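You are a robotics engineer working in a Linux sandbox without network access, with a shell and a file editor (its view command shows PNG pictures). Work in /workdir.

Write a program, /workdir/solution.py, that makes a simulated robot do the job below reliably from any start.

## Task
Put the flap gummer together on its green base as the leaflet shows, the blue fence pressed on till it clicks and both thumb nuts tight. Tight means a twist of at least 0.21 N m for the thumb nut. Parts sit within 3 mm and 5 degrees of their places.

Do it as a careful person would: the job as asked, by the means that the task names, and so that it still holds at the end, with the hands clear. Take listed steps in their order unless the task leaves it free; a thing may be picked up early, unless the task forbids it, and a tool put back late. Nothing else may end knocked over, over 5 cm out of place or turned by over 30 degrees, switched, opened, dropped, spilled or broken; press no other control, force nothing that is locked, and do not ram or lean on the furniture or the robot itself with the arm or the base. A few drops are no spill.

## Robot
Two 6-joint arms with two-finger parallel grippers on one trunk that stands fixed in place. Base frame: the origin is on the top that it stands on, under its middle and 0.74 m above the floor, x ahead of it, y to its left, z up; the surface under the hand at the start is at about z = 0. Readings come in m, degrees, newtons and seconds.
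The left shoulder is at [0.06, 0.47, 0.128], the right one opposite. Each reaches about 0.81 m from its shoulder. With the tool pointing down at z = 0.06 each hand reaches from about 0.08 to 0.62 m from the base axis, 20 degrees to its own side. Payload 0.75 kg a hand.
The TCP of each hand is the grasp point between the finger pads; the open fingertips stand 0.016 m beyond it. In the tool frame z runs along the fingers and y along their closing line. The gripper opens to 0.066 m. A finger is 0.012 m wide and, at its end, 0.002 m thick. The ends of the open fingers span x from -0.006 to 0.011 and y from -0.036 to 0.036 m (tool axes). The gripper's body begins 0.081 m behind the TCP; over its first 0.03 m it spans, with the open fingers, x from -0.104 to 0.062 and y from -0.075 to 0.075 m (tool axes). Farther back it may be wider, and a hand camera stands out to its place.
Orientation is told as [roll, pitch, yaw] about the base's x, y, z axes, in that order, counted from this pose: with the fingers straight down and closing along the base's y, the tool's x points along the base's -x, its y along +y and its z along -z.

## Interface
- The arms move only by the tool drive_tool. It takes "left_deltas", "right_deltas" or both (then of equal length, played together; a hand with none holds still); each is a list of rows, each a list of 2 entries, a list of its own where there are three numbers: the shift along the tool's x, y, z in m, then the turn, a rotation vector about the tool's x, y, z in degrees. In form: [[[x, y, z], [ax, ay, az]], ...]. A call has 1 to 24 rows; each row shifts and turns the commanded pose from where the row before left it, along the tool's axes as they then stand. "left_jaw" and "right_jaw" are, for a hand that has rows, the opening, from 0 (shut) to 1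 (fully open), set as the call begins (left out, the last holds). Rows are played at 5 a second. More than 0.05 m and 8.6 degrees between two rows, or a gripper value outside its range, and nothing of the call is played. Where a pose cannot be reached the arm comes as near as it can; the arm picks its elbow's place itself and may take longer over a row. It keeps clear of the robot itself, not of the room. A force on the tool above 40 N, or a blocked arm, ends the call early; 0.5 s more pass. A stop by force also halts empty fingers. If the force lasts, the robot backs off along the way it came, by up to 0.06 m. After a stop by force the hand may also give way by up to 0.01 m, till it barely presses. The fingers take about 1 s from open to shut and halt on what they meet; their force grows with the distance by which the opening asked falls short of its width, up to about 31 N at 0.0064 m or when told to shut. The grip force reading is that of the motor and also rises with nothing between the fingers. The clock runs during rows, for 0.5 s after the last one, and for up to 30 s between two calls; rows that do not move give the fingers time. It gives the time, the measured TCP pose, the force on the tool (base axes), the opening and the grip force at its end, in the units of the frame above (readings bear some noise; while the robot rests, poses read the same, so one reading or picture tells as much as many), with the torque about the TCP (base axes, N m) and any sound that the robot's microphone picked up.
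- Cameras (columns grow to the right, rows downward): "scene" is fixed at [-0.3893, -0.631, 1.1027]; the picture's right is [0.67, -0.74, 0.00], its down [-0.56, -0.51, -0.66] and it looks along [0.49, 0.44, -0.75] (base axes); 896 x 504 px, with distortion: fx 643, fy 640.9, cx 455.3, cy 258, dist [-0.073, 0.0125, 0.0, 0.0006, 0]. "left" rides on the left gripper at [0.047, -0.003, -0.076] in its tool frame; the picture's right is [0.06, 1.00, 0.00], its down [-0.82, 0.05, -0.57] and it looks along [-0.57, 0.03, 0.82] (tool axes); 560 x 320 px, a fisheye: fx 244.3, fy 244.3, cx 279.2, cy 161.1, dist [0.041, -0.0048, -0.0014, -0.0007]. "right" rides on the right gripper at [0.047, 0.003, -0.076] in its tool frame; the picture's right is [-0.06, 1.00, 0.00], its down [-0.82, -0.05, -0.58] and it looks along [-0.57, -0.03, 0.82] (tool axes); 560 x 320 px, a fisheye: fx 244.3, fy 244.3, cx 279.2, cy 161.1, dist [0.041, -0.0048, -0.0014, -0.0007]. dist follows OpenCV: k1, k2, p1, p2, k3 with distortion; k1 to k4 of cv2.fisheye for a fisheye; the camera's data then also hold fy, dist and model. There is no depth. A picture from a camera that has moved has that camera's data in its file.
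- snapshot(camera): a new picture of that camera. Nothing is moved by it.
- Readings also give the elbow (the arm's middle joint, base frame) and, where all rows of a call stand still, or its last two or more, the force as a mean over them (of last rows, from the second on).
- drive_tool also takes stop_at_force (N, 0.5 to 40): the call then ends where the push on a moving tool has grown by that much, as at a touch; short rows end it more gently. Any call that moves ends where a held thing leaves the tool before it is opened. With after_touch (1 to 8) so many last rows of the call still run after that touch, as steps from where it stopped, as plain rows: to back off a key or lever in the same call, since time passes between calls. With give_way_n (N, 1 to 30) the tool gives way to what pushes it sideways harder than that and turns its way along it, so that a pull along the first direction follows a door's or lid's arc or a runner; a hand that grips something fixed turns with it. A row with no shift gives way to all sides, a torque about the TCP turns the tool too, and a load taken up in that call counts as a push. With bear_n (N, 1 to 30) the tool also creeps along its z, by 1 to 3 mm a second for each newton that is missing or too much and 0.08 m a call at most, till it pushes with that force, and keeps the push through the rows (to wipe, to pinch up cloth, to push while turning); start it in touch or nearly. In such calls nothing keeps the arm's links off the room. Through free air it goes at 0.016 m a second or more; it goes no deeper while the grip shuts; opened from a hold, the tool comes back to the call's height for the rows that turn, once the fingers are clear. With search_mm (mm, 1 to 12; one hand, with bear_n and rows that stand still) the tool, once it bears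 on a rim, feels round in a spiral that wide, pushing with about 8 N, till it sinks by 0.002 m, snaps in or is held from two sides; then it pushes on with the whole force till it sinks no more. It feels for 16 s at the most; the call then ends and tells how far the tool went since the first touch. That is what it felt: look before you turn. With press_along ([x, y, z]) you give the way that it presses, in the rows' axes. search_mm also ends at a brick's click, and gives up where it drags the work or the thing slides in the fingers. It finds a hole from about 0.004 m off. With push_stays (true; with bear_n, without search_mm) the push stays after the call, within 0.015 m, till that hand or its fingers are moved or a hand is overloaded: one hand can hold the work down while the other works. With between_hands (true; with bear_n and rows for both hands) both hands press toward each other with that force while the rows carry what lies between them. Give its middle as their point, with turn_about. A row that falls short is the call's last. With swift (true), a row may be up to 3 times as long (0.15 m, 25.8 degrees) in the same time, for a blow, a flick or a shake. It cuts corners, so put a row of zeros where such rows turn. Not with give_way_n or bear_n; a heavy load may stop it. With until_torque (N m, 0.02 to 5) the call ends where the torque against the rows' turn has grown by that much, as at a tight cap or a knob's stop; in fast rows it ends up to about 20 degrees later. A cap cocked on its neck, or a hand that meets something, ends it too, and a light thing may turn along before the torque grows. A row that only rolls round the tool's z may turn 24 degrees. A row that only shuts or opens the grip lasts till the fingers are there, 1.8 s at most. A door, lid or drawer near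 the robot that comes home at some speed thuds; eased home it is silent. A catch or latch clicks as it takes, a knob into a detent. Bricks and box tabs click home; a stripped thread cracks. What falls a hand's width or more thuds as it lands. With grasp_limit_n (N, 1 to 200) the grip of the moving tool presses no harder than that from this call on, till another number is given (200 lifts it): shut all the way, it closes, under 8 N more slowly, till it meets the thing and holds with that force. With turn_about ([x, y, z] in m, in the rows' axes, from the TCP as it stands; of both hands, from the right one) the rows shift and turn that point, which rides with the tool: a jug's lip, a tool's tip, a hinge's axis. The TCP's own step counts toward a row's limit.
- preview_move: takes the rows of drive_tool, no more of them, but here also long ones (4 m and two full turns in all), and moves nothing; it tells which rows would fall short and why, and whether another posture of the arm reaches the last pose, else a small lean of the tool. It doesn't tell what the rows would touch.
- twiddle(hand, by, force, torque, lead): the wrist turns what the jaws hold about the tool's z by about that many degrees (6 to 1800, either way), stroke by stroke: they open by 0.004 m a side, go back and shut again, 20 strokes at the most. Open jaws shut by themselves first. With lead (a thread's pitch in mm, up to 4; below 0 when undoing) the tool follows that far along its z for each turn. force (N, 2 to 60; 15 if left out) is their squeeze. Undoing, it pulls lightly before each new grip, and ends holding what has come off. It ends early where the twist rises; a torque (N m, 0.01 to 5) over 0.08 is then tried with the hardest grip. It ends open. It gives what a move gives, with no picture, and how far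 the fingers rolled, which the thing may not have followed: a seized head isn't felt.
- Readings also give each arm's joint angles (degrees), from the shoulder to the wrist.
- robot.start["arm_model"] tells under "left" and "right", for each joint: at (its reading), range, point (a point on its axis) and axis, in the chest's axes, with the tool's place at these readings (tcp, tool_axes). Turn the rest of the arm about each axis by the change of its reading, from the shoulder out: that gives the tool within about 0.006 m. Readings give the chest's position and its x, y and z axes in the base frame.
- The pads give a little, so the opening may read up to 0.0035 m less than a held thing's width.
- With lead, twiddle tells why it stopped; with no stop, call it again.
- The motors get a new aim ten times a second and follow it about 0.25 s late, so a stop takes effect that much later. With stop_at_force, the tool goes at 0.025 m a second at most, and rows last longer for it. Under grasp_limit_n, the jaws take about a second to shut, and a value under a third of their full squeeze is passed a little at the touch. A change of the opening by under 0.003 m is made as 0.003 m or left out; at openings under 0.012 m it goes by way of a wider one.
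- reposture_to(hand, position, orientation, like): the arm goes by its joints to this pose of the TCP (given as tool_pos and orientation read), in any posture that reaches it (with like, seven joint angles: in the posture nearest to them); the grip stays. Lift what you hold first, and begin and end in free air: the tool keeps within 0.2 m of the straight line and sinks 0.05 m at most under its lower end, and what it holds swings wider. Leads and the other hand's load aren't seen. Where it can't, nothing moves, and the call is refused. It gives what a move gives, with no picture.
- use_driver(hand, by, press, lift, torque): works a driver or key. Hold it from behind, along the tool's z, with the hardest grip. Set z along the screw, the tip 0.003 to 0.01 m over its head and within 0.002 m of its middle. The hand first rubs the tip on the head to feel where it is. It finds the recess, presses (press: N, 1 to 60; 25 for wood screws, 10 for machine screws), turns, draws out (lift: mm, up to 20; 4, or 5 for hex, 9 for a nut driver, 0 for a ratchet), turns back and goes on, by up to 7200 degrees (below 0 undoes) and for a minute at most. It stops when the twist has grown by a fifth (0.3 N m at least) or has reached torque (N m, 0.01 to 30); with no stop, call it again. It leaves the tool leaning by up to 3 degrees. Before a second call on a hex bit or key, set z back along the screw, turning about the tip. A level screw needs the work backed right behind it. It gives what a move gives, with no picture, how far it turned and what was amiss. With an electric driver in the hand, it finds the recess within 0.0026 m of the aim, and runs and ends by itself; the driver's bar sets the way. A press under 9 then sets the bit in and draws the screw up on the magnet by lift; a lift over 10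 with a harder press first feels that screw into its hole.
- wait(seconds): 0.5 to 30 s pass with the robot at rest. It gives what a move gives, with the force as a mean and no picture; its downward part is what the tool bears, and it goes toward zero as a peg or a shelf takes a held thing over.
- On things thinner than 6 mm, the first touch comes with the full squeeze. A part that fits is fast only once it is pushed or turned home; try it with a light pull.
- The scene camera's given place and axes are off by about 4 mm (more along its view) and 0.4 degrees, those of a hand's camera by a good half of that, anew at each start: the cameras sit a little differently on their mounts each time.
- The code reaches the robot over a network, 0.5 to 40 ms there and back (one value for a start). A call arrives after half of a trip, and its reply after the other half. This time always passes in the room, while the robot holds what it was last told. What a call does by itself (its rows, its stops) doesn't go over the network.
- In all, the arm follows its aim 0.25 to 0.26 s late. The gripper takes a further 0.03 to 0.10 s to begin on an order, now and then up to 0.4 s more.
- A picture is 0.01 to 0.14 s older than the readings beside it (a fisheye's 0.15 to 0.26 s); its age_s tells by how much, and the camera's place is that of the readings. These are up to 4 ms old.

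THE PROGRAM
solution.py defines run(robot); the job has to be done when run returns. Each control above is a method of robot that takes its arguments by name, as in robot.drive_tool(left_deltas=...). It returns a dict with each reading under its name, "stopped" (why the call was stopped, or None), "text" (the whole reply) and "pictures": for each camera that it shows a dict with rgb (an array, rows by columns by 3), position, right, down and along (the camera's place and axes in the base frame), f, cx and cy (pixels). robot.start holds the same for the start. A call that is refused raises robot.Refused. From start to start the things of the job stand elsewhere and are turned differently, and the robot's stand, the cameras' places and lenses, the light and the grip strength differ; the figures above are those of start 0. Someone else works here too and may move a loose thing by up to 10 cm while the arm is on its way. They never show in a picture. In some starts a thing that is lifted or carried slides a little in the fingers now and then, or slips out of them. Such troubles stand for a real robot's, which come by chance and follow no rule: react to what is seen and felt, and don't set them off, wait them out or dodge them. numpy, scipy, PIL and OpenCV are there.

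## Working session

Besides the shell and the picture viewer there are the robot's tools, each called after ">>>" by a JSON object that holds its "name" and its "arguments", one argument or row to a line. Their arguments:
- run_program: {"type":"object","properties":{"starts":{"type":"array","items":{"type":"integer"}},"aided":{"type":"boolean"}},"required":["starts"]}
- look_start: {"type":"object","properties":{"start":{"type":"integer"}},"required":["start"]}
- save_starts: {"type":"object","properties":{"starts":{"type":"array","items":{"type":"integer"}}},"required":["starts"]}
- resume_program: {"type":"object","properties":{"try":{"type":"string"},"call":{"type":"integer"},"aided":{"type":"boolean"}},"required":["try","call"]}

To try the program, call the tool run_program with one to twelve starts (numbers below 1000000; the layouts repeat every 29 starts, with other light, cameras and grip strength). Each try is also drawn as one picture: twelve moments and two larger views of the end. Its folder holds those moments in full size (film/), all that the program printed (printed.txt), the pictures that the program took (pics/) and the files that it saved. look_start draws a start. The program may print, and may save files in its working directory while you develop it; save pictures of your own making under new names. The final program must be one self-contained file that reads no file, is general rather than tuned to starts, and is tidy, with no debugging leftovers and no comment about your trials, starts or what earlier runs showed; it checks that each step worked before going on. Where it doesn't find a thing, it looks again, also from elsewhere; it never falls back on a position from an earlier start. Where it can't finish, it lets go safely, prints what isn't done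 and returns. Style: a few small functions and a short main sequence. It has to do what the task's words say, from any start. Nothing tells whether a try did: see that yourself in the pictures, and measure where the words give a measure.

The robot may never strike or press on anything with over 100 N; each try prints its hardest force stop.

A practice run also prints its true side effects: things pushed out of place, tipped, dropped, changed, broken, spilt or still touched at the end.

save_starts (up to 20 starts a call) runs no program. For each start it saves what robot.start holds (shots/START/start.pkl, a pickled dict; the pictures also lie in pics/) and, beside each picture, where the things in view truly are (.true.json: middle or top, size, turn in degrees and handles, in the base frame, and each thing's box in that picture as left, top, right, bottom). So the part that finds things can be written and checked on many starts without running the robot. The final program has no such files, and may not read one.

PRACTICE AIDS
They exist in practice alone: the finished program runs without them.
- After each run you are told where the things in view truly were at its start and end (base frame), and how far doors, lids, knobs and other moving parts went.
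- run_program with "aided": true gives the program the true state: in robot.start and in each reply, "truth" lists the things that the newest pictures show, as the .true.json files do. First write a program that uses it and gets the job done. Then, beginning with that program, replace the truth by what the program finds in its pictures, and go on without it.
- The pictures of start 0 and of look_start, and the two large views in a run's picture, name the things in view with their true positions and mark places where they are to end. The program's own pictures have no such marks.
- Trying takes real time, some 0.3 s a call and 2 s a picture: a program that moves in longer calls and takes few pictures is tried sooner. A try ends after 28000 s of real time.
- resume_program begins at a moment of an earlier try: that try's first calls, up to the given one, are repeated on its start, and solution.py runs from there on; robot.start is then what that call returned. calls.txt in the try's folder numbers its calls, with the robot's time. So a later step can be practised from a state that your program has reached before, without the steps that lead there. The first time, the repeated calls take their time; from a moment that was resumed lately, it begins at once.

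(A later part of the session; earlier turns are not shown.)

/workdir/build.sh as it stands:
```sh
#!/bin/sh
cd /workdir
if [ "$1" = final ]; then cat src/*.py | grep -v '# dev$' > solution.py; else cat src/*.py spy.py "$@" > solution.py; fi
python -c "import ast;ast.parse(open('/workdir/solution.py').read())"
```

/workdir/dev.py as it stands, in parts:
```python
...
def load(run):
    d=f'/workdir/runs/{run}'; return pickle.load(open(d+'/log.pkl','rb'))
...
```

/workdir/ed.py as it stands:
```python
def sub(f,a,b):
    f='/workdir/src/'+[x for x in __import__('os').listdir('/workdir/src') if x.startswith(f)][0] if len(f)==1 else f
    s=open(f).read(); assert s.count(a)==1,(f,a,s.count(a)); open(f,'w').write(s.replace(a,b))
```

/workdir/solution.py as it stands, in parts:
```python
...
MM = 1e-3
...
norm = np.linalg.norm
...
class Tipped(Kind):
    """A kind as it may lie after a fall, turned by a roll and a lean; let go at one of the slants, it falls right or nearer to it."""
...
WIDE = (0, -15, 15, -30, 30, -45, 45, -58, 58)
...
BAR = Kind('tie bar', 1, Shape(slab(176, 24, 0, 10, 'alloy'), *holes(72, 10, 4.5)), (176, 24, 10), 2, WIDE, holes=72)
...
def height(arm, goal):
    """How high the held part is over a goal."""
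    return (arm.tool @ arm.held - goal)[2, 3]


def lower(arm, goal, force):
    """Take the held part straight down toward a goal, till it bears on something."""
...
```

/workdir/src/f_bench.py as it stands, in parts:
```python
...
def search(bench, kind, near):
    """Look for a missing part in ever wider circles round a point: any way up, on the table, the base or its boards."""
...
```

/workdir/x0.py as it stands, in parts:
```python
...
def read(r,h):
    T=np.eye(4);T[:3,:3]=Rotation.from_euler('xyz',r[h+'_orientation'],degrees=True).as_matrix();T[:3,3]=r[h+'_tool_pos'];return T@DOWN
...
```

>>> {"name": "resume_program", "arguments": {
  "try": "043_start92",
  "call": 594,
  "aided": true
}}

```text
start 92: the program ran to its end; ended at 1000 s after 88 calls; force stops 0; side effects: none; picture: runs/047_start92/film.png
truly, at the start (base frame, m): paste pan middle [0.113, 0.293, 0.011], turned -31.0 degrees; bearing block middle [0.1, 0.035, 0.018], turned -115.0 degrees; bearing block middle [0.435, 0.07, 0.018], turned 96.0 degrees; bearing block middle [0.436, 0.01, 0.018], turned 72.0 degrees; bearing block middle [0.315, -0.145, 0.018], turned -163.0 degrees; gumming roller middle [0.223, 0.322, 0.03], turned -92.0 degrees; rubber roller middle [0.301, 0.226, 0.018], turned 1.0 degrees; feed board middle [0.301, 0.503, 0.01], turned 34.0 degrees; delivery board middle [0.383, 0.277, 0.005], turned -83.0 degrees; bearing cap middle [0.446, -0.166, 0.008], turned 140.0 degrees; bearing cap middle [0.076, -0.239, 0.008], turned 25.0 degrees; tie bar middle [0.463, 0.221, 0.005], turned -93.0 degrees; paper fence middle [0.357, -0.207, 0.008], turned -59.0 degrees; thumb nut middle [0.136, -0.114, 0.008], turned 0.0 degrees; thumb nut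 middle [0.257, -0.222, 0.008], turned 139.0 degrees; leaflet middle [0.597, 0.037, 0.133], turned -89.0 degrees
truly, at the end (base frame, m): paste pan middle [0.263, 0.049, 0.023], turned -90.0 degrees; bearing block middle [0.262, -0.022, 0.069], turned 90.0 degrees; bearing block middle [0.262, 0.122, 0.03], turned 90.0 degrees; bearing block middle [0.262, 0.122, 0.067], turned -90.0 degrees; bearing block middle [0.262, -0.022, 0.03], turned 90.0 degrees; gumming roller middle [0.262, 0.04, 0.044], turned -90.0 degrees; rubber roller middle [0.262, 0.049, 0.081], turned 90.0 degrees; feed board middle [0.203, 0.049, 0.062], turned -90.0 degrees; delivery board middle [0.322, 0.05, 0.057], turned -90.0 degrees; bearing cap middle [0.263, 0.122, 0.093], turned -90.0 degrees; bearing cap middle [0.262, -0.022, 0.095], turned 90.0 degrees; tie bar middle [0.5, 0.22, 0.012], turned -91.0 degrees; paper fence middle [0.203, 0.107, 0.07], turned -89.0 degrees; thumb nut middle [0.136, -0.114, 0.008], turned 0.0 degrees; thumb nut middle [0.257, -0.222, 0.008], turned 139.0 degrees; roller rest middle [0.258, 0.33, 0.018], turned -92.0 degrees
rim [ 0.    0.    0.    0.45 -0.15 -0.28] [ 0.8  1.2 -0.3  0.1]
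 668       trim [ 0.    0.    0.    0.46 -0.14 -0.08] [ 0.8  1.2 -0.3 -0.1]
 669       trim [ 0.    0.    0.    0.46 -0.08 -0.17] [ 0.6  1.2 -0.3 -0. ]
 670       trim [ 0.    0.    0.    0.55 -0.12 -0.47] [ 0.8  1.4 -0.3  0.2]
 674    grasp miss [2.7 -1.0 4.9 | 0.3 -0.6 -0.1]
 675    width 9.6 [3.0 0.0 4.9 | -0.0 -0.6 0.0]
the fingers missed the tie bar
no hand can take the tie bar
Traceback (most recent call last):
  File "solution.py", line 1984, in run
    resumed(restore(SPY, st, start), first, last)
    ~~~~~~~^^^^^^^^^^^^^^^^^^^^^^^^^^^^^^^^^^^^^^
  File "solution.py", line 2003, in resumed
    _resumed(bench, first, last)
    ~~~~~~~~^^^^^^^^^^^^^^^^^^^^
  File "solution.py", line 1994, in resumed
    insist(bench, work, seat)
    ~~~~~~^^^^^^^^^^^^^^^^^^^
  File "solution.py", line 1876, in insist
    raise Trouble(f'giving up on the {seat.kind.name}')
<run_path>.Trouble: giving up on the tie bar

                                                                                                                                                                                                                                                                                                                                                                                                                                                                                                                                                                                                                                                                                                                                                                                                                                                                                                                                                                                                                                                                                                                                                                                                                                                                                                                                                                                                                                                                                                                                        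                    cpu 50 calls 88
```

```bash
cd /workdir && grep -v trim runs/047_start92/printed.txt | cut -c1-200 | head -50; ls runs/047_start92/pics | tail -30 | tr '\n' ' '
```

```text
 605 MOVE tie bar left score -12.0 relay grip [57.3 0.0 19.4 | 20.4 0.0 178.8] from [500.0 213.6 2.3 | 0.0 0.0 88.3] to [415.4 187.8 0.0 | 0.0 0.0 94.2]
 608    attitudes [0.0, 0.0]
 609    follow 0.49 0.38 103 [-4.9 -0.6 -12.3 | 0.1 0.3 0.3]
 609    follow 0.65 0.39 132 [-6.5 -0.6 -18.9 | 0.0 0.1 -0.2]
 611    follow 0.66 0.24 169 [7.9 -0.2 7.2 | -0.0 -0.2 -0.0]
 613    follow 0.63 0.28 153 [0.2 0.2 1.5 | 0.0 -0.0 0.0]
 613    follow 0.63 0.28 154 [0.1 0.2 1.5 | 0.0 0.0 0.0]
the tie bar is not where it was
 625 MOVE tie bar left score -11.9 relay grip [-57.3 0.0 19.4 | 0.0 -13.0 0.0] from [498.4 212.8 3.0 | 0.0 0.0 88.6] to [398.0 149.5 0.0 | 0.0 0.0 -81.1]
 628    attitudes [0.0, 0.0]
 629    follow 0.38 0.36 82 [-1.0 -2.1 -4.4 | 0.0 -0.0 0.8]
 631    follow 0.66 0.32 154 [-5.3 0.3 -9.7 | 0.1 0.5 -1.2]
 633    follow 0.60 0.27 148 [0.1 -0.4 2.8 | 0.0 -0.2 -0.1]
 633    follow 0.61 0.22 161 [9.1 -0.4 3.0 | 0.0 -0.1 -0.1]
the tie bar is not where it was
no hand can take the tie bar
no hand can take the tie bar
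 658 MOVE tie bar left score -11.9 relay grip [57.3 0.0 19.4 | 20.4 0.0 178.8] from [497.7 212.5 0.9 | 0.0 0.0 88.3] to [423.0 84.8 0.0 | 0.0 0.0 80.1]
 661    attitudes [0.0, 0.0]
 662    follow 0.49 0.39 102 [-3.4 -3.1 -9.4 | 0.1 0.3 0.5]
 662    follow 0.65 0.40 131 [-5.0 -3.0 -17.1 | 0.0 0.2 -0.0]
 664    follow 0.67 0.25 173 [7.4 0.2 5.7 | -0.0 -0.1 -0.2]
 666    follow 0.61 0.28 158 [0.8 -0.4 2.8 | 0.0 0.0 0.1]
 674    grasp miss [2.7 -1.0 4.9 | 0.3 -0.6 -0.1]
 675    width 9.6 [3.0 0.0 4.9 | -0.0 -0.6 0.0]
the fingers missed the tie bar
no hand can take the tie bar
Traceback (most recent call last):
  File "solution.py", line 1984, in run
    resumed(restore(SPY, st, start), first, last)
    ~~~~~~~^^^^^^^^^^^^^^^^^^^^^^^^^^^^^^^^^^^^^^
  File "solution.py", line 2003, in resumed
    _resumed(bench, first, last)
    ~~~~~~~~^^^^^^^^^^^^^^^^^^^^
  File "solution.py", line 1994, in resumed
    insist(bench, work, seat)
    ~~~~~~^^^^^^^^^^^^^^^^^^^
  File "solution.py", line 1876, in insist
    raise Trouble(f'giving up on the {seat.kind.name}')
<run_path>.Trouble: giving up on the tie bar

                                                                                                                                                                                                        
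679_left.json 679_left.png 680_left.json 680_left.png 682_left.json 682_left.png 684_left.json 684_left.png 690_left.json 690_left.png 694_left.json 694_left.png 699_left.json 699_left.png 702_left.json 702_left.png 705_left.json 705_left.png 710_left.json 710_left.png 713_left.json 713_left.png 714_left.json 714_left.png 716_left.json 716_left.png 718_left.json 718_left.png 735_left.json 735_left.png 
```

```bash
cd /workdir && python - <<'E'
from ed import sub
sub('h', """        lower(arm, goal, 7)
        if height(arm, goal) <""", """        lower(arm, goal, 7)
        if norm((arm.tool @ arm.held - goal)[:2, 3]) > 7 * MM:
            break
        if height(arm, goal) <""")
sub('b', """Tipped(BAR, (90, 0), [(58, 0)], 12, WIDE[:5]),""", """Tipped(BAR, (90, 0), [(50, 0)], 15, WIDE[:5]),""")
E
cp -r src src_old11; ./build.sh final; wc solution.py; grep -n "say(\|brief(\|checkpoint" solution.py; python -m pyflakes solution.py 2>&1 | head; grep -h "caught" runs/043_*/printed.txt runs/038_*/printed.txt | sed 's/.*caught [0-9] \[//' | awk '{d=sqrt($1*$1+$2*$2); if (d>4) print d, $0}' | cut -c1-100
```

```text
 1879 12755 95998 solution.py
python3.13: No module named pyflakes
10.8849 -3.8 -10.2 -11.4 | -0.9 0.1 2.7] F [-2.7, 4.2, -3.0] 
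4.60977 4.5 1.0 -0.5 | -1.3 -0.4 -0.3] F [-0.2, 0.8, -0.3] 
4.03113 0.5 4.0 0.1 | 1.9 -1.3 -0.5] F [1.7, 2.1, 4.6] 
```

>>> {"name": "run_program", "arguments": {
  "starts": [100,101,102,103,104,105,106,107,108,109],
  "aided": false
}}

```text
start 100: the program ran to its end; ended at 1256 s after 880 calls; force stops 0; side effects: none; picture: runs/048_start100/film.png
truly, at the start (base frame, m): paste pan middle [0.289, 0.502, 0.011], turned 97.0 degrees; bearing block middle [0.109, -0.112, 0.018], turned -64.0 degrees; bearing block middle [0.117, 0.075, 0.018], turned 73.0 degrees; bearing block middle [0.498, 0.061, 0.018], turned -50.0 degrees; bearing block middle [0.345, -0.126, 0.018], turned 118.0 degrees; gumming roller middle [0.105, 0.206, 0.019], turned 117.0 degrees; rubber roller middle [0.412, 0.183, 0.018], turned -77.0 degrees; feed board middle [0.446, 0.405, 0.01], turned -58.0 degrees; delivery board middle [0.599, 0.436, 0.005], turned 64.0 degrees; bearing cap middle [0.472, -0.195, 0.008], turned 81.0 degrees; bearing cap middle [0.487, -0.293, 0.008], turned -98.0 degrees; tie bar middle [0.452, 0.191, 0.005], turned -62.0 degrees; paper fence middle [0.216, -0.253, 0.008], turned 41.0 degrees; thumb nut middle [0.464, -0.021, 0.008], turned 119.0 degrees; thumb nut middle [0.406, -0.321, 0.008], turned -57.0 degrees; roller rest middle [0.282, 0.335, 0.018], turned -90.0 degrees
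truly, at the end (base frame, m): paste pan middle [0.313, 0.049, 0.023], turned -90.0 degrees; bearing block middle [0.313, 0.122, 0.067], turned 90.0 degrees; bearing block middle [0.312, 0.122, 0.03], turned -90.0 degrees; bearing block middle [0.312, -0.022, 0.068], turned 90.0 degrees; bearing block middle [0.312, -0.023, 0.03], turned -90.0 degrees; gumming roller middle [0.311, 0.04, 0.044], turned -90.0 degrees; rubber roller middle [0.313, 0.049, 0.081], turned -90.0 degrees; feed board middle [0.252, 0.049, 0.062], turned -90.0 degrees; delivery board middle [0.372, 0.049, 0.057], turned 90.0 degrees; bearing cap middle [0.312, 0.123, 0.093], turned 90.0 degrees; bearing cap middle [0.312, -0.023, 0.095], turned -90.0 degrees; tie bar middle [0.331, 0.05, 0.107], turned 90.0 degrees; paper fence middle [0.253, 0.107, 0.07], turned -90.0 degrees; thumb nut middle [0.331, -0.022, 0.12], turned 45.0 degrees; thumb nut middle [0.331, 0.122, 0.118], turned 13.0 degrees; letter g block middle [0.377, -0.375, 0.012], turned -83.0 degrees

start 101: the program ran to its end; ended at 1347 s after 936 calls; force stops 0; side effects: none; picture: runs/048_start101/film.png
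truly, at the start (base frame, m): paste pan middle [0.123, 0.103, 0.011], turned 105.0 degrees; bearing block middle [0.508, -0.026, 0.018], turned 17.0 degrees; bearing block middle [0.393, -0.29, 0.018], turned -148.0 degrees; bearing block middle [0.3, -0.27, 0.018], turned -83.0 degrees; bearing block middle [0.485, -0.153, 0.018], turned -55.0 degrees; gumming roller middle [0.149, 0.305, 0.019], turned -96.0 degrees; rubber roller middle [0.618, 0.243, 0.018], turned -173.0 degrees; feed board middle [0.307, 0.466, 0.01], turned -66.0 degrees; delivery board middle [0.538, 0.355, 0.005], turned 29.0 degrees; bearing cap middle [0.367, -0.362, 0.008], turned 67.0 degrees; bearing cap middle [0.278, -0.192, 0.008], turned 171.0 degrees; tie bar middle [0.436, 0.162, 0.005], turned -66.0 degrees; paper fence middle [0.099, -0.132, 0.008], turned 130.0 degrees; thumb nut middle [0.361, -0.208, 0.008], turned -19.0 degrees; thumb nut middle [0.17, -0.068, 0.008], turned 108.0 degrees; roller rest middle [0.282, 0.285, 0.018], turned -90.0 degrees
truly, at the end (base frame, m): paste pan middle [0.313, 0.001, 0.023], turned 90.0 degrees; bearing block middle [0.311, -0.072, 0.067], turned 90.0 degrees; bearing block middle [0.313, 0.073, 0.03], turned -90.0 degrees; bearing block middle [0.313, -0.072, 0.03], turned -90.0 degrees; bearing block middle [0.312, 0.072, 0.067], turned -90.0 degrees; gumming roller middle [0.313, -0.007, 0.044], turned -90.0 degrees; rubber roller middle [0.312, -0.001, 0.08], turned 90.0 degrees; feed board middle [0.252, 0.0, 0.062], turned -90.0 degrees; delivery board middle [0.373, 0.0, 0.057], turned 90.0 degrees; bearing cap middle [0.313, 0.072, 0.093], turned -90.0 degrees; bearing cap middle [0.313, -0.072, 0.093], turned -90.0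 degrees; tie bar middle [0.331, 0.0, 0.106], turned 90.0 degrees; paper fence middle [0.253, 0.058, 0.07], turned -90.0 degrees; thumb nut middle [0.331, -0.072, 0.118], turned 10.0 degrees; thumb nut middle [0.331, 0.072, 0.118], turned 147.0 degrees; letter g block middle [0.377, -0.425, 0.012], turned -83.0 degrees
the paper fence is not where it was

start 102: the program ran to its end; ended at 1379 s after 937 calls; force stops 0; side effects: none; picture: runs/048_start102/film.png
truly, at the start (base frame, m): paste pan middle [0.432, 0.346, 0.011], turned 6.0 degrees; bearing block middle [0.129, 0.091, 0.018], turned 14.0 degrees; bearing block middle [0.422, -0.149, 0.018], turned -54.0 degrees; bearing block middle [0.423, -0.025, 0.018], turned -58.0 degrees; bearing block middle [0.188, 0.128, 0.018], turned 177.0 degrees; gumming roller middle [0.588, 0.404, 0.019], turned -74.0 degrees; rubber roller middle [0.443, 0.193, 0.018], turned -150.0 degrees; feed board middle [0.466, 0.476, 0.01], turned -114.0 degrees; delivery board middle [0.45, 0.617, 0.005], turned 14.0 degrees; bearing cap middle [0.346, -0.092, 0.008], turned 117.0 degrees; bearing cap middle [0.108, -0.132, 0.008], turned -155.0 degrees; tie bar middle [0.467, 0.154, 0.005], turned 54.0 degrees; paper fence middle [0.494, -0.037, 0.008], turned 120.0 degrees; thumb nut middle [0.499, -0.136, 0.008], turned -118.0 degrees; thumb nut middle [0.369, -0.216, 0.008], turned 120.0 degrees; roller rest middle [0.282, 0.385, 0.018], turned -90.0 degrees
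truly, at the end (base frame, m): paste pan middle [0.312, 0.099, 0.023], turned 90.0 degrees; bearing block middle [0.312, 0.028, 0.068], turned -90.0 degrees; bearing block middle [0.312, 0.172, 0.067], turned -91.0 degrees; bearing block middle [0.312, 0.028, 0.03], turned -90.0 degrees; bearing block middle [0.311, 0.172, 0.03], turned 90.0 degrees; gumming roller middle [0.312, 0.09, 0.044], turned -90.0 degrees; rubber roller middle [0.312, 0.1, 0.081], turned -90.0 degrees; feed board middle [0.251, 0.1, 0.062], turned -90.0 degrees; delivery board middle [0.372, 0.1, 0.057], turned 90.0 degrees; bearing cap middle [0.312, 0.172, 0.093], turned -91.0 degrees; bearing cap middle [0.312, 0.028, 0.095], turned 90.0 degrees; tie bar middle [0.331, 0.1, 0.107], turned 90.0 degrees; paper fence middle [0.251, 0.158, 0.07], turned -90.0 degrees; thumb nut middle [0.331, 0.028, 0.12], turned -164.0 degrees; thumb nut middle [0.331, 0.172, 0.118], turned 51.0 degrees; letter f block middle [0.383, -0.39, 0.012], turned -92.0 degrees
the left arm stopped: stopped in row 7 (left hand): the held thing left the tool; the commanded pose is now the measured one

start 103: the program ran to its end; ended at 1365 s after 962 calls; force stops 0; side effects: none; picture: runs/048_start103/film.png
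truly, at the start (base frame, m): paste pan middle [0.336, 0.25, 0.011], turned -85.0 degrees; bearing block middle [0.061, -0.089, 0.018], turned 32.0 degrees; bearing block middle [0.173, -0.197, 0.018], turned -167.0 degrees; bearing block middle [0.112, -0.003, 0.018], turned 37.0 degrees; bearing block middle [0.063, -0.196, 0.018], turned -119.0 degrees; gumming roller middle [0.144, 0.299, 0.023], turned -38.0 degrees; rubber roller middle [0.224, 0.156, 0.018], turned 3.0 degrees; feed board middle [0.297, 0.51, 0.01], turned 173.0 degrees; delivery board middle [0.554, 0.382, 0.005], turned -111.0 degrees; bearing cap middle [0.399, -0.049, 0.008], turned -12.0 degrees; bearing cap middle [0.404, -0.325, 0.008], turned -176.0 degrees; tie bar middle [0.582, 0.245, 0.005], turned -4.0 degrees; paper fence middle [0.425, -0.145, 0.008], turned 49.0 degrees; thumb nut middle [0.274, -0.323, 0.008], turned 75.0 degrees; thumb nut middle [0.251, -0.263, 0.008], turned 33.0 degrees; roller rest middle [0.188, 0.284, 0.018], turned -97.0 degrees
truly, at the end (base frame, m): paste pan middle [0.262, -0.001, 0.023], turned -90.0 degrees; bearing block middle [0.262, -0.072, 0.067], turned 90.0 degrees; bearing block middle [0.262, -0.071, 0.03], turned 90.0 degrees; bearing block middle [0.262, 0.073, 0.067], turned -90.0 degrees; bearing block middle [0.262, 0.073, 0.03], turned -90.0 degrees; gumming roller middle [0.262, -0.007, 0.044], turned -90.0 degrees; rubber roller middle [0.263, 0.0, 0.08], turned -90.0 degrees; feed board middle [0.202, 0.0, 0.062], turned -90.0 degrees; delivery board middle [0.322, 0.0, 0.057], turned -90.0 degrees; bearing cap middle [0.262, 0.072, 0.093], turned -90.0 degrees; bearing cap middle [0.262, -0.072, 0.093], turned 90.0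 degrees; tie bar middle [0.282, 0.0, 0.106], turned -90.0 degrees; paper fence middle [0.202, 0.058, 0.07], turned -90.0 degrees; thumb nut middle [0.281, -0.072, 0.118], turned 144.0 degrees; thumb nut middle [0.281, 0.072, 0.118], turned 5.0 degrees; letter g block middle [0.327, -0.425, 0.012], turned -83.0 degrees
there is no room to take the gumming roller that way
the left arm stopped: stopped in row 14 (left hand): the held thing left the tool; the commanded pose is now the measured one
the right arm stopped: stopped in row 7 (right hand): the held thing left the tool; the commanded pose is now the measured one
the bearing cap is not where it was

start 104: the program ran to its end; ended at 1303 s after 913 calls; force stops 0; side effects: none; picture: runs/048_start104/film.png
truly, at the start (base frame, m): paste pan middle [0.112, 0.141, 0.011], turned 101.0 degrees; bearing block middle [0.365, 0.206, 0.018], turned 167.0 degrees; bearing block middle [0.241, -0.227, 0.018], turned -170.0 degrees; bearing block middle [0.129, -0.064, 0.018], turned 16.0 degrees; bearing block middle [0.336, -0.24, 0.018], turned 40.0 degrees; gumming roller middle [0.526, 0.209, 0.019], turned 75.0 degrees; rubber roller middle [0.338, 0.358, 0.03], turned -84.0 degrees; feed board middle [0.475, 0.441, 0.01], turned -74.0 degrees; delivery board middle [0.635, 0.309, 0.005], turned -173.0 degrees; bearing cap middle [0.481, 0.025, 0.008], turned 148.0 degrees; bearing cap middle [0.445, -0.101, 0.008], turned -12.0 degrees; tie bar middle [0.462, 0.19, 0.005], turned 98.0 degrees; paper fence middle [0.303, -0.122, 0.008], turned -27.0 degrees; thumb nut middle [0.383, -0.159, 0.008], turned 20.0 degrees; thumb nut middle [0.193, 0.049, 0.008], turned -118.0 degrees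; roller rest middle [0.301, 0.355, 0.018], turned -84.0 degrees
truly, at the end (base frame, m): paste pan middle [0.312, 0.049, 0.023], turned 90.0 degrees; bearing block middle [0.312, 0.123, 0.03], turned -90.0 degrees; bearing block middle [0.312, -0.022, 0.03], turned 90.0 degrees; bearing block middle [0.312, -0.022, 0.067], turned -90.0 degrees; bearing block middle [0.312, 0.122, 0.067], turned 90.0 degrees; gumming roller middle [0.312, 0.042, 0.044], turned -90.0 degrees; rubber roller middle [0.312, 0.049, 0.08], turned -90.0 degrees; feed board middle [0.252, 0.05, 0.062], turned -90.0 degrees; delivery board middle [0.372, 0.049, 0.057], turned -90.0 degrees; bearing cap middle [0.312, -0.022, 0.093], turned 90.0 degrees; bearing cap middle [0.313, 0.122, 0.093], turned 90.0 degrees; tie bar middle [0.331, 0.05, 0.106], turned 90.0 degrees; paper fence middle [0.253, 0.108, 0.07], turned 90.0 degrees; thumb nut middle [0.331, -0.022, 0.118], turned -130.0 degrees; thumb nut middle [0.331, 0.122, 0.118], turned -45.0 degrees; letter g block middle [0.377, -0.375, 0.012], turned -83.0 degrees
the left arm stopped: stopped in row 5 (left hand): the held thing left the tool; the commanded pose is now the measured one

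start 105: the program ran to its end; ended at 1283 s after 893 calls; force stops 0; side effects: none; picture: runs/048_start105/film.png
truly, at the start (base frame, m): paste pan middle [0.356, 0.27, 0.011], turned -79.0 degrees; bearing block middle [0.214, -0.301, 0.018], turned 114.0 degrees; bearing block middle [0.099, -0.165, 0.018], turned -150.0 degrees; bearing block middle [0.384, 0.001, 0.018], turned -136.0 degrees; bearing block middle [0.413, -0.143, 0.018], turned 0.0 degrees; gumming roller middle [0.307, 0.435, 0.019], turned -159.0 degrees; rubber roller middle [0.13, 0.098, 0.018], turned -21.0 degrees; feed board middle [0.556, 0.343, 0.01], turned -98.0 degrees; delivery board middle [0.447, 0.375, 0.005], turned -88.0 degrees; bearing cap middle [0.343, -0.174, 0.008], turned -143.0 degrees; bearing cap middle [0.337, -0.295, 0.008], turned -131.0 degrees; tie bar middle [0.446, 0.178, 0.005], turned -94.0 degrees; paper fence middle [0.17, -0.148, 0.008], turned 46.0 degrees; thumb nut middle [0.121, -0.005, 0.008], turned 122.0 degrees; thumb nut middle [-0.019, -0.187, 0.008], turned 138.0 degrees; roller rest middle [0.232, 0.285, 0.018], turned -90.0 degrees
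truly, at the end (base frame, m): paste pan middle [0.262, 0.0, 0.023], turned -90.0 degrees; bearing block middle [0.262, 0.072, 0.067], turned -90.0 degrees; bearing block middle [0.262, -0.072, 0.067], turned -90.0 degrees; bearing block middle [0.262, 0.072, 0.03], turned -90.0 degrees; bearing block middle [0.262, -0.072, 0.03], turned -90.0 degrees; gumming roller middle [0.262, -0.009, 0.044], turned -90.0 degrees; rubber roller middle [0.262, 0.0, 0.08], turned 90.0 degrees; feed board middle [0.202, -0.001, 0.062], turned -90.0 degrees; delivery board middle [0.323, -0.001, 0.057], turned -90.0 degrees; bearing cap middle [0.262, 0.072, 0.093], turned 90.0 degrees; bearing cap middle [0.262, -0.072, 0.093], turned 90.0 degrees; tie bar middle [0.28, 0.0, 0.106], turned -90.0 degrees; paper fence middle [0.202, 0.057, 0.07], turned -90.0 degrees; thumb nut middle [0.281, 0.072, 0.118], turned -161.0 degrees; thumb nut middle [0.281, -0.072, 0.118], turned 141.0 degrees; letter g block middle [0.327, -0.425, 0.012], turned -83.0 degrees

start 106: the program ran to its end; ended at 1324 s after 906 calls; force stops 0; side effects: none; picture: runs/048_start106/film.png
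truly, at the start (base frame, m): paste pan middle [0.407, 0.288, 0.011], turned -79.0 degrees; bearing block middle [0.142, 0.049, 0.018], turned 74.0 degrees; bearing block middle [0.148, -0.316, 0.018], turned -52.0 degrees; bearing block middle [0.368, -0.111, 0.018], turned -121.0 degrees; bearing block middle [0.569, -0.223, 0.018], turned -61.0 degrees; gumming roller middle [0.179, 0.269, 0.023], turned 179.0 degrees; rubber roller middle [0.352, 0.051, 0.03], turned -173.0 degrees; feed board middle [0.399, 0.522, 0.01], turned -1.0 degrees; delivery board middle [0.651, 0.409, 0.005], turned -40.0 degrees; bearing cap middle [0.262, -0.247, 0.008], turned -120.0 degrees; bearing cap middle [0.226, -0.116, 0.008], turned 127.0 degrees; tie bar middle [0.478, 0.232, 0.005], turned -91.0 degrees; paper fence middle [0.39, -0.282, 0.008], turned 132.0 degrees; thumb nut middle [0.444, -0.064, 0.008], turned -140.0 degrees; thumb nut middle [0.291, -0.137, 0.008], turned -17.0 degrees; blue spacer middle [0.277, -0.365, 0.01], turned -89.0 degrees
truly, at the end (base frame, m): paste pan middle [0.312, 0.051, 0.023], turned -90.0 degrees; bearing block middle [0.313, 0.122, 0.03], turned -90.0 degrees; bearing block middle [0.311, 0.122, 0.067], turned -90.0 degrees; bearing block middle [0.312, -0.022, 0.03], turned 90.0 degrees; bearing block middle [0.312, -0.022, 0.067], turned -91.0 degrees; gumming roller middle [0.312, 0.041, 0.044], turned -90.0 degrees; rubber roller middle [0.312, 0.05, 0.08], turned -90.0 degrees; feed board middle [0.252, 0.049, 0.062], turned -90.0 degrees; delivery board middle [0.372, 0.05, 0.057], turned -90.0 degrees; bearing cap middle [0.311, -0.022, 0.093], turned 89.0 degrees; bearing cap middle [0.313, 0.122, 0.093], turned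 90.0 degrees; tie bar middle [0.331, 0.05, 0.106], turned -90.0 degrees; paper fence middle [0.253, 0.107, 0.07], turned -90.0 degrees; thumb nut middle [0.331, -0.022, 0.118], turned -161.0 degrees; thumb nut middle [0.331, 0.122, 0.118], turned 26.0 degrees; letter g block middle [0.377, -0.375, 0.012], turned -83.0 degrees
the fingers missed the rubber roller

start 107: the program ran to its end; ended at 1430 s after 966 calls; force stops 0; side effects: none; picture: runs/048_start107/film.png
truly, at the start (base frame, m): paste pan middle [0.42, 0.26, 0.011], turned 162.0 degrees; bearing block middle [0.423, 0.089, 0.018], turned -166.0 degrees; bearing block middle [0.19, -0.213, 0.018], turned -175.0 degrees; bearing block middle [0.42, -0.059, 0.018], turned -124.0 degrees; bearing block middle [0.009, -0.193, 0.018], turned -73.0 degrees; gumming roller middle [0.046, 0.252, 0.019], turned 90.0 degrees; rubber roller middle [0.179, 0.003, 0.03], turned -159.0 degrees; feed board middle [0.388, 0.398, 0.01], turned -80.0 degrees; delivery board middle [0.468, 0.408, 0.005], turned -91.0 degrees; bearing cap middle [0.465, -0.316, 0.008], turned 52.0 degrees; bearing cap middle [0.369, -0.272, 0.008], turned 167.0 degrees; tie bar middle [0.529, 0.349, 0.005], turned -92.0 degrees; paper fence middle [0.408, -0.195, 0.008], turned 56.0 degrees; thumb nut middle [0.282, -0.186, 0.008], turned -173.0 degrees; thumb nut middle [0.14, -0.146, 0.008], turned -43.0 degrees; roller rest middle [0.232, 0.285, 0.018], turned -90.0 degrees
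truly, at the end (base frame, m): paste pan middle [0.262, 0.0, 0.023], turned 90.0 degrees; bearing block middle [0.262, 0.073, 0.03], turned -90.0 degrees; bearing block middle [0.263, -0.072, 0.03], turned 90.0 degrees; bearing block middle [0.262, 0.073, 0.067], turned 90.0 degrees; bearing block middle [0.262, -0.072, 0.067], turned -90.0 degrees; gumming roller middle [0.263, -0.007, 0.044], turned -90.0 degrees; rubber roller middle [0.262, 0.0, 0.08], turned -90.0 degrees; feed board middle [0.203, -0.001, 0.062], turned -90.0 degrees; delivery board middle [0.323, 0.0, 0.057], turned -90.0 degrees; bearing cap middle [0.262, -0.072, 0.093], turned -90.0 degrees; bearing cap middle [0.263, 0.072, 0.093], turned -90.0 degrees; tie bar middle [0.282, 0.0, 0.106], turned -90.0 degrees; paper fence middle [0.202, 0.057, 0.07], turned -90.0 degrees; thumb nut middle [0.281, 0.072, 0.118], turned -98.0 degrees; thumb nut middle [0.281, -0.072, 0.118], turned 177.0 degrees; letter g block middle [0.327, -0.425, 0.012], turned -83.0 degrees
the paste pan does not sit right

start 108: the program ran to its end; ended at 1345 s after 917 calls; force stops 0; side effects: none; picture: runs/048_start108/film.png
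truly, at the start (base frame, m): paste pan middle [0.41, 0.311, 0.011], turned -93.0 degrees; bearing block middle [0.188, -0.034, 0.018], turned 49.0 degrees; bearing block middle [0.213, -0.269, 0.018], turned 20.0 degrees; bearing block middle [0.116, 0.005, 0.018], turned -178.0 degrees; bearing block middle [0.327, -0.274, 0.018], turned 95.0 degrees; gumming roller middle [0.141, 0.159, 0.019], turned -152.0 degrees; rubber roller middle [0.609, 0.427, 0.018], turned -81.0 degrees; feed board middle [0.448, 0.52, 0.01], turned 89.0 degrees; delivery board middle [0.535, 0.437, 0.005], turned 87.0 degrees; bearing cap middle [0.279, 0.201, 0.008], turned -133.0 degrees; bearing cap middle [0.327, -0.155, 0.008], turned -82.0 degrees; tie bar middle [0.483, 0.165, 0.005], turned -85.0 degrees; paper fence middle [0.428, -0.092, 0.008], turned -76.0 degrees; thumb nut middle [0.409, -0.223, 0.008], turned -140.0 degrees; thumb nut middle [0.127, -0.09, 0.008], turned -76.0 degrees; roller rest middle [0.282, 0.335, 0.018], turned -90.0 degrees
truly, at the end (base frame, m): paste pan middle [0.312, 0.05, 0.023], turned -90.0 degrees; bearing block middle [0.313, 0.122, 0.03], turned -91.0 degrees; bearing block middle [0.312, -0.022, 0.03], turned -91.0 degrees; bearing block middle [0.312, -0.022, 0.067], turned 90.0 degrees; bearing block middle [0.313, 0.122, 0.067], turned 90.0 degrees; gumming roller middle [0.312, 0.042, 0.044], turned -91.0 degrees; rubber roller middle [0.313, 0.051, 0.08], turned -90.0 degrees; feed board middle [0.252, 0.049, 0.062], turned -90.0 degrees; delivery board middle [0.371, 0.05, 0.057], turned -90.0 degrees; bearing cap middle [0.313, 0.122, 0.093], turned 90.0 degrees; bearing cap middle [0.312, -0.022, 0.093], turned -90.0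 degrees; tie bar middle [0.331, 0.05, 0.106], turned -90.0 degrees; paper fence middle [0.253, 0.107, 0.07], turned -90.0 degrees; thumb nut middle [0.331, 0.122, 0.118], turned -159.0 degrees; thumb nut middle [0.331, -0.022, 0.118], turned -159.0 degrees; letter g block middle [0.377, -0.375, 0.012], turned -83.0 degrees
the feed board is not where it was

start 109: the program ran to its end; ended at 1242 s after 854 calls; force stops 0; side effects: none; picture: runs/048_start109/film.png
truly, at the start (base frame, m): paste pan middle [0.396, 0.34, 0.011], turned -88.0 degrees; bearing block middle [0.118, 0.215, 0.018], turned -48.0 degrees; bearing block middle [0.239, -0.045, 0.018], turned -51.0 degrees; bearing block middle [0.319, -0.113, 0.018], turned 19.0 degrees; bearing block middle [0.458, -0.096, 0.018], turned -168.0 degrees; gumming roller middle [0.147, 0.319, 0.019], turned -7.0 degrees; rubber roller middle [0.44, 0.37, 0.018], turned -88.0 degrees; feed board middle [0.4, 0.56, 0.01], turned -81.0 degrees; delivery board middle [0.59, 0.473, 0.005], turned -170.0 degrees; bearing cap middle [0.45, 0.123, 0.008], turned -122.0 degrees; bearing cap middle [0.443, -0.029, 0.008], turned 86.0 degrees; tie bar middle [0.492, 0.33, 0.005], turned -89.0 degrees; paper fence middle [0.447, -0.196, 0.008], turned 65.0 degrees; thumb nut middle [0.066, 0.078, 0.008], turned 138.0 degrees; thumb nut middle [0.378, -0.099, 0.008], turned 163.0 degrees; blue spacer middle [0.277, -0.265, 0.01], turned -89.0 degrees
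truly, at the end (base frame, m): paste pan middle [0.313, 0.149, 0.023], turned 90.0 degrees; bearing block middle [0.313, 0.222, 0.03], turned 90.0 degrees; bearing block middle [0.313, 0.078, 0.03], turned 90.0 degrees; bearing block middle [0.312, 0.222, 0.067], turned -90.0 degrees; bearing block middle [0.312, 0.078, 0.067], turned -90.0 degrees; gumming roller middle [0.313, 0.141, 0.044], turned -90.0 degrees; rubber roller middle [0.312, 0.15, 0.08], turned -90.0 degrees; feed board middle [0.252, 0.15, 0.062], turned -90.0 degrees; delivery board middle [0.372, 0.15, 0.057], turned -90.0 degrees; bearing cap middle [0.312, 0.222, 0.093], turned -90.0 degrees; bearing cap middle [0.313, 0.078, 0.093], turned -90.0 degrees; tie bar middle [0.33, 0.151, 0.106], turned -90.0 degrees; paper fence middle [0.252, 0.208, 0.07], turned -90.0 degrees; thumb nut middle [0.331, 0.078, 0.118], turned 174.0 degrees; thumb nut middle [0.331, 0.222, 0.118], turned -129.0 degrees; letter e block middle [0.377, -0.405, 0.012], turned -92.0 degrees
```

```bash
cd /workdir && cp solution.py final_048.py && cat tfinal.py && ls runs/048_start100 && for s in 100 101 102 103 104 105 106 107 108 109; do echo "$s: $(cat runs/048_start$s/printed.txt | cut -c1-90 | tr '\n' ';')"; done
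```

```text
import pickle,glob,sys,numpy as np
for d in sorted(sum([glob.glob(f'runs/{p}*') for p in sys.argv[1:]],[])):
    try: s,log=pickle.load(open(d+'/log.pkl','rb'))
    except Exception as e: continue
    T=[r['truth'] for n,kw,r in log if isinstance(r,dict) and r.get('truth')]
    if not T: continue
    P=lambda t: np.array(t['centre'])*1000
    bars=[t for tr in T for t in tr if t['name']=='tie bar']
    if not bars or abs(P(bars[-1])[2]-106)>4: continue
    a=np.radians((bars[-1]['yaw']+45)%90-45); R=flatR=np.array([[np.cos(a),np.sin(a),0],[-np.sin(a),np.cos(a),0],[0,0,1]])
    c=P(bars[-1])*[1,1,0]-R[0]*19
    last={}
    for tr in T:
        for t in tr:
            p=R@(P(t)-c)
            if np.hypot(*p[:2])<95:
                last[(t['name'],round(p[1]/72),round(p[2]/35) if 'block' in t['name'] else 0)]=p
    g=[v for k,v in last.items() if k[0]=='gumming roller']; r=[v for k,v in last.items() if k[0]=='rubber roller']
    b=sorted([(k[1],v[2]) for k,v in last.items() if k[0]=='bearing block' and k[2]==2])
    print(d[5:],'gum',g[-1].round(1),'rub',r[-1].round(1),'upper',[int(x[1]) for x in b], 'nuts',[int(v[2]) for k,v in sorted(last.items()) if k[0]=='thumb nut' and k[1]])
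calls.txt
film
film.png
pics
printed.txt
solution.py
100: 
101: the paper fence is not where it was;
102: the left arm stopped: stopped in row 7 (left hand): the held thing left the tool; the comm;
103: there is no room to take the gumming roller that way;the left arm stopped: stopped in row 14 (left hand): the held thing left the tool; the com;the right arm stopped: stopped in row 7 (right hand): the held thing left the tool; the co;the bearing cap is not where it was;
104: the left arm stopped: stopped in row 5 (left hand): the held thing left the tool; the comm;
105: 
106: the fingers missed the rubber roller;
107: the paste pan does not sit right;
108: the feed board is not where it was;
109: 
```

View /workdir/runs/048_start100/film.png

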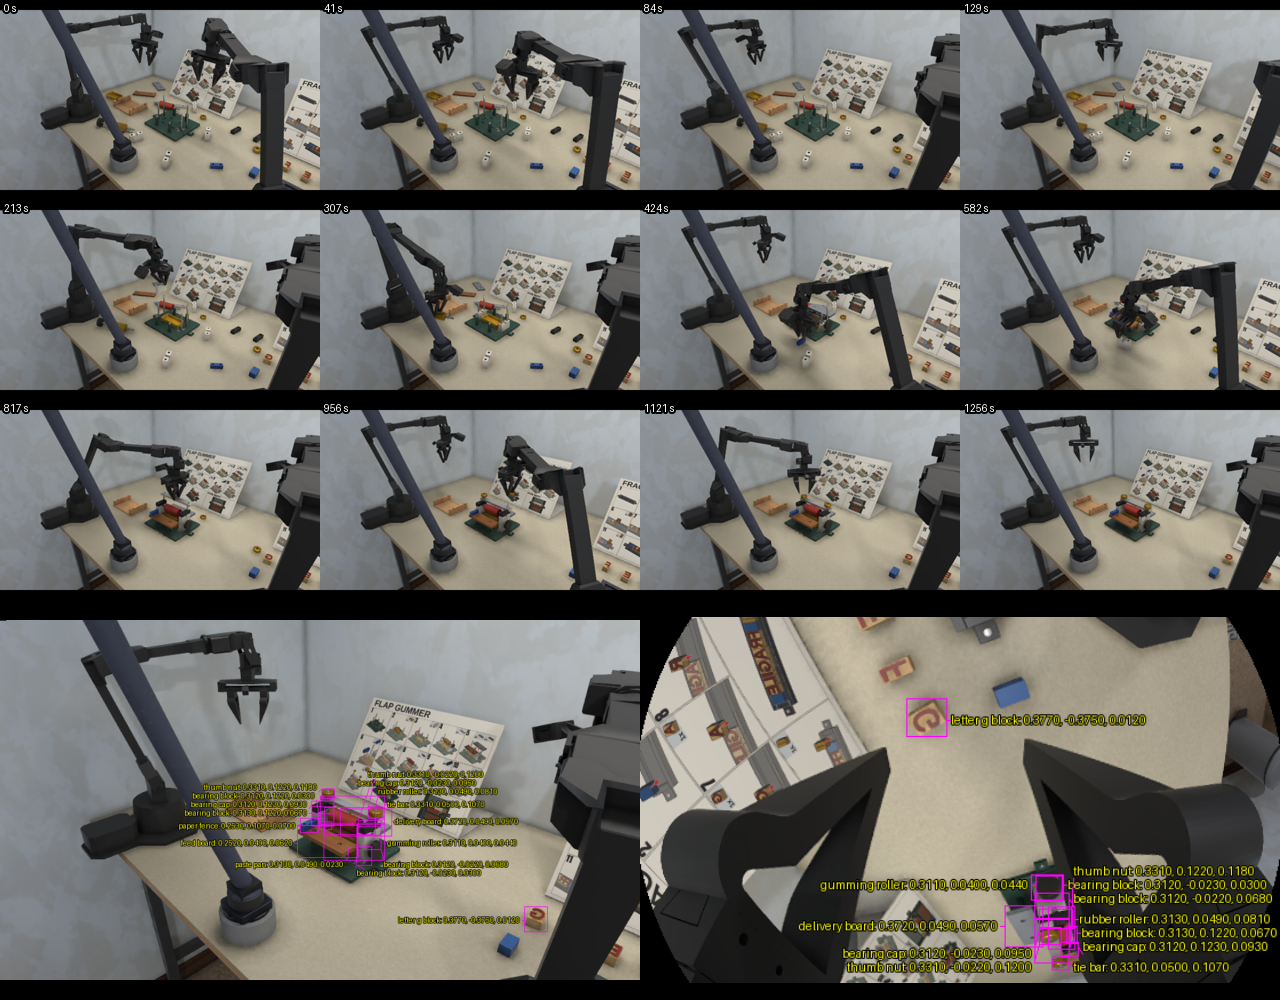

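```bash
cd /workdir && cat > tgum.py <<'E'
import pickle,glob,sys,re,numpy as np
for d in sorted(sum([glob.glob(f'runs/{p}*') for p in sys.argv[1:]],[])):
    try: s,log=pickle.load(open(d+'/log.pkl','rb'))
    except Exception: continue
    L=open(d+'/printed.txt').read().split('\n')
    T=[(i+1,r['truth']) for i,(n,kw,r) in enumerate(log) if isinstance(r,dict) and r.get('truth')]
    bars=[t for _,tr in T for t in tr if t['name']=='tie bar']
    if not bars or abs(bars[-1]['centre'][2]-.106)>.004: continue
    y0=round(bars[-1]['centre'][1]/.05)*.05
    def at(name,n):
        c=[t for i,tr in T if i>=n for t in tr if t['name']==name]
        return round((c[0]['centre'][1]-y0)*1000) if c else None
    out=d[9:]
    for name in('gumming roller','rubber roller'):
        i=[i for i,l in enumerate(L) if 'MOVE '+name in l and 'seat' in l][-1]
        j=next(k for k in range(i,len(L)) if 'check base' in L[k]); seg=L[i:j+1]
        g=lambda key:[(int(l.split()[0]),float(re.search(r'\[(\S+)',l)[1])) for l in seg if key in l]
        sgn=-1 if name[0]=='g' else 1
        low=g('lowered')[-1]; ck=g('check base')[-1]; dp=g('dipped')[-1]
        out+=' | %s %s dip %4.1f(%s) low %4.1f(%s) chk %4.1f(%s) end %s'%(name[:3],re.search('left|right',L[i])[0][0],sgn*dp[1],at(name,dp[0]),sgn*low[1],at(name,low[0]),sgn*ck[1],at(name,ck[0]),at(name,T[-1][0]-150))
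    z=lambda name,lo:[int(round([t for _,tr in T for t in tr if t['name']==name and t['centre'][2]>lo and abs(t['centre'][1]-y0-s*.072)<.01][-1]['centre'][2]*1000)) for s in(-1,1)]
    print(out,z('bearing block',.06),z('bearing cap',.08))
E
python tgum.py 037_ 038_ 043_
```

```text
start58 | gum l dip  1.7(-7) low -0.5(-9) chk -0.4(-9) end -9 | rub l dip -0.5(-1) low -0.9(-1) chk -0.3(0) end 0 [67, 67] [93, 93]
start59 | gum l dip  1.0(-7) low -0.8(-9) chk -0.2(-9) end -9 | rub l dip -0.7(-1) low -1.0(-1) chk -0.8(-2) end -1 [67, 67] [93, 93]
start60 | gum l dip  1.1(-7) low  0.7(-8) chk  0.5(-8) end -8 | rub l dip -0.1(0) low -0.3(-1) chk  0.1(-1) end -1 [67, 67] [93, 93]
start62 | gum l dip  1.0(-7) low -1.9(-10) chk -1.7(-10) end -10 | rub l dip -0.5(-1) low -0.1(-1) chk -0.0(0) end -1 [68, 67] [95, 93]
start64 | gum l dip -0.6(-9) low -0.1(-9) chk  0.2(-8) end -8 | rub l dip -0.4(0) low -0.4(-1) chk -0.4(-1) end -1 [67, 67] [93, 93]
start65 | gum l dip  0.7(-7) low -0.7(-8) chk -0.4(-9) end -9 | rub r dip  0.3(0) low  0.5(0) chk  0.4(0) end 0 [67, 67] [93, 93]
start67 | gum l dip  1.1(-7) low  0.1(-8) chk  0.6(-7) end -8 | rub l dip -0.2(0) low -0.1(0) chk -0.2(0) end 0 [67, 67] [93, 93]
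start69 | gum l dip  1.5(-6) low -1.6(-9) chk -0.6(-9) end -9 | rub l dip  1.4(1) low  0.2(0) chk -1.2(0) end 0 [67, 67] [93, 93]
start70 | gum l dip  0.7(-7) low -2.1(-9) chk -1.1(-9) end -9 | rub l dip  0.9(1) low -1.1(-2) chk -0.6(-1) end -1 [67, 67] [93, 93]
start71 | gum l dip  2.0(-8) low  0.6(-10) chk -1.4(-10) end -9 | rub l dip -0.3(-1) low  0.2(0) chk  0.9(0) end 0 [67, 67] [93, 93]
start72 | gum l dip  0.6(-5) low -1.3(-7) chk  0.9(-7) end -8 | rub l dip  1.0(1) low -0.4(0) chk  0.2(0) end 0 [67, 67] [93, 93]
start77 | gum l dip  0.9(-6) low -1.4(-8) chk -0.4(-9) end -9 | rub l dip -0.0(-1) low  0.1(-1) chk -0.1(-1) end -1 [67, 67] [93, 93]
start80 | gum l dip  1.7(-6) low -2.4(-10) chk -2.0(-10) end -10 | rub l dip -0.6(-1) low -0.8(-2) chk -1.0(-2) end -2 [67, 67] [93, 93]
start82 | gum l dip  0.2(-7) low  0.0(-7) chk  0.5(-7) end -8 | rub l dip -0.9(-1) low -0.8(-1) chk -1.3(-1) end -1 [67, 67] [93, 93]
start84 | gum l dip  1.6(-7) low  0.1(-8) chk -0.4(-8) end -9 | rub l dip  1.7(1) low  0.2(0) chk -0.0(0) end 0 [67, 67] [93, 93]
start86 | gum l dip  1.2(-6) low -1.8(-9) chk -0.5(-9) end -9 | rub l dip  0.9(1) low -1.6(-2) chk -0.9(-2) end -1 [67, 67] [93, 93]
start79 | gum l dip  0.0(-7) low -1.0(-8) chk -0.4(-8) end -8 | rub l dip  1.7(1) low -0.4(-1) chk -0.9(-1) end -1 [67, 67] [93, 93]
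start83 | gum l dip  1.2(-6) low -1.2(-8) chk -0.4(-8) end -8 | rub l dip  0.2(0) low -0.9(-1) chk -0.8(-1) end -1 [67, 67] [93, 93]
start87 | gum l dip  0.5(-7) low -2.3(-9) chk -0.1(-8) end -8 | rub l dip  0.3(0) low -1.1(-1) chk -1.1(-2) end -1 [67, 67] [93, 93]
start88 | gum l dip  0.1(-8) low -1.7(-10) chk -1.8(-10) end -10 | rub l dip -0.0(0) low -1.2(-2) chk -0.5(-2) end -2 [67, 67] [95, 93]
start90 | gum l dip  1.9(-6) low -2.0(-10) chk -1.3(-10) end -10 | rub l dip -0.7(-1) low -0.6(-1) chk  1.1(-1) end -1 [67, 67] [93, 93]
start93 | gum l dip -0.0(-7) low -1.0(-9) chk -0.4(-8) end -8 | rub l dip  0.4(0) low  0.0(0) chk -0.5(0) end 0 [67, 67] [93, 93]
start94 | gum l dip  1.7(-6) low -1.8(-10) chk -1.4(-10) end -10 | rub l dip  1.7(1) low  0.2(0) chk  0.1(0) end 0 [67, 67] [93, 93]
```

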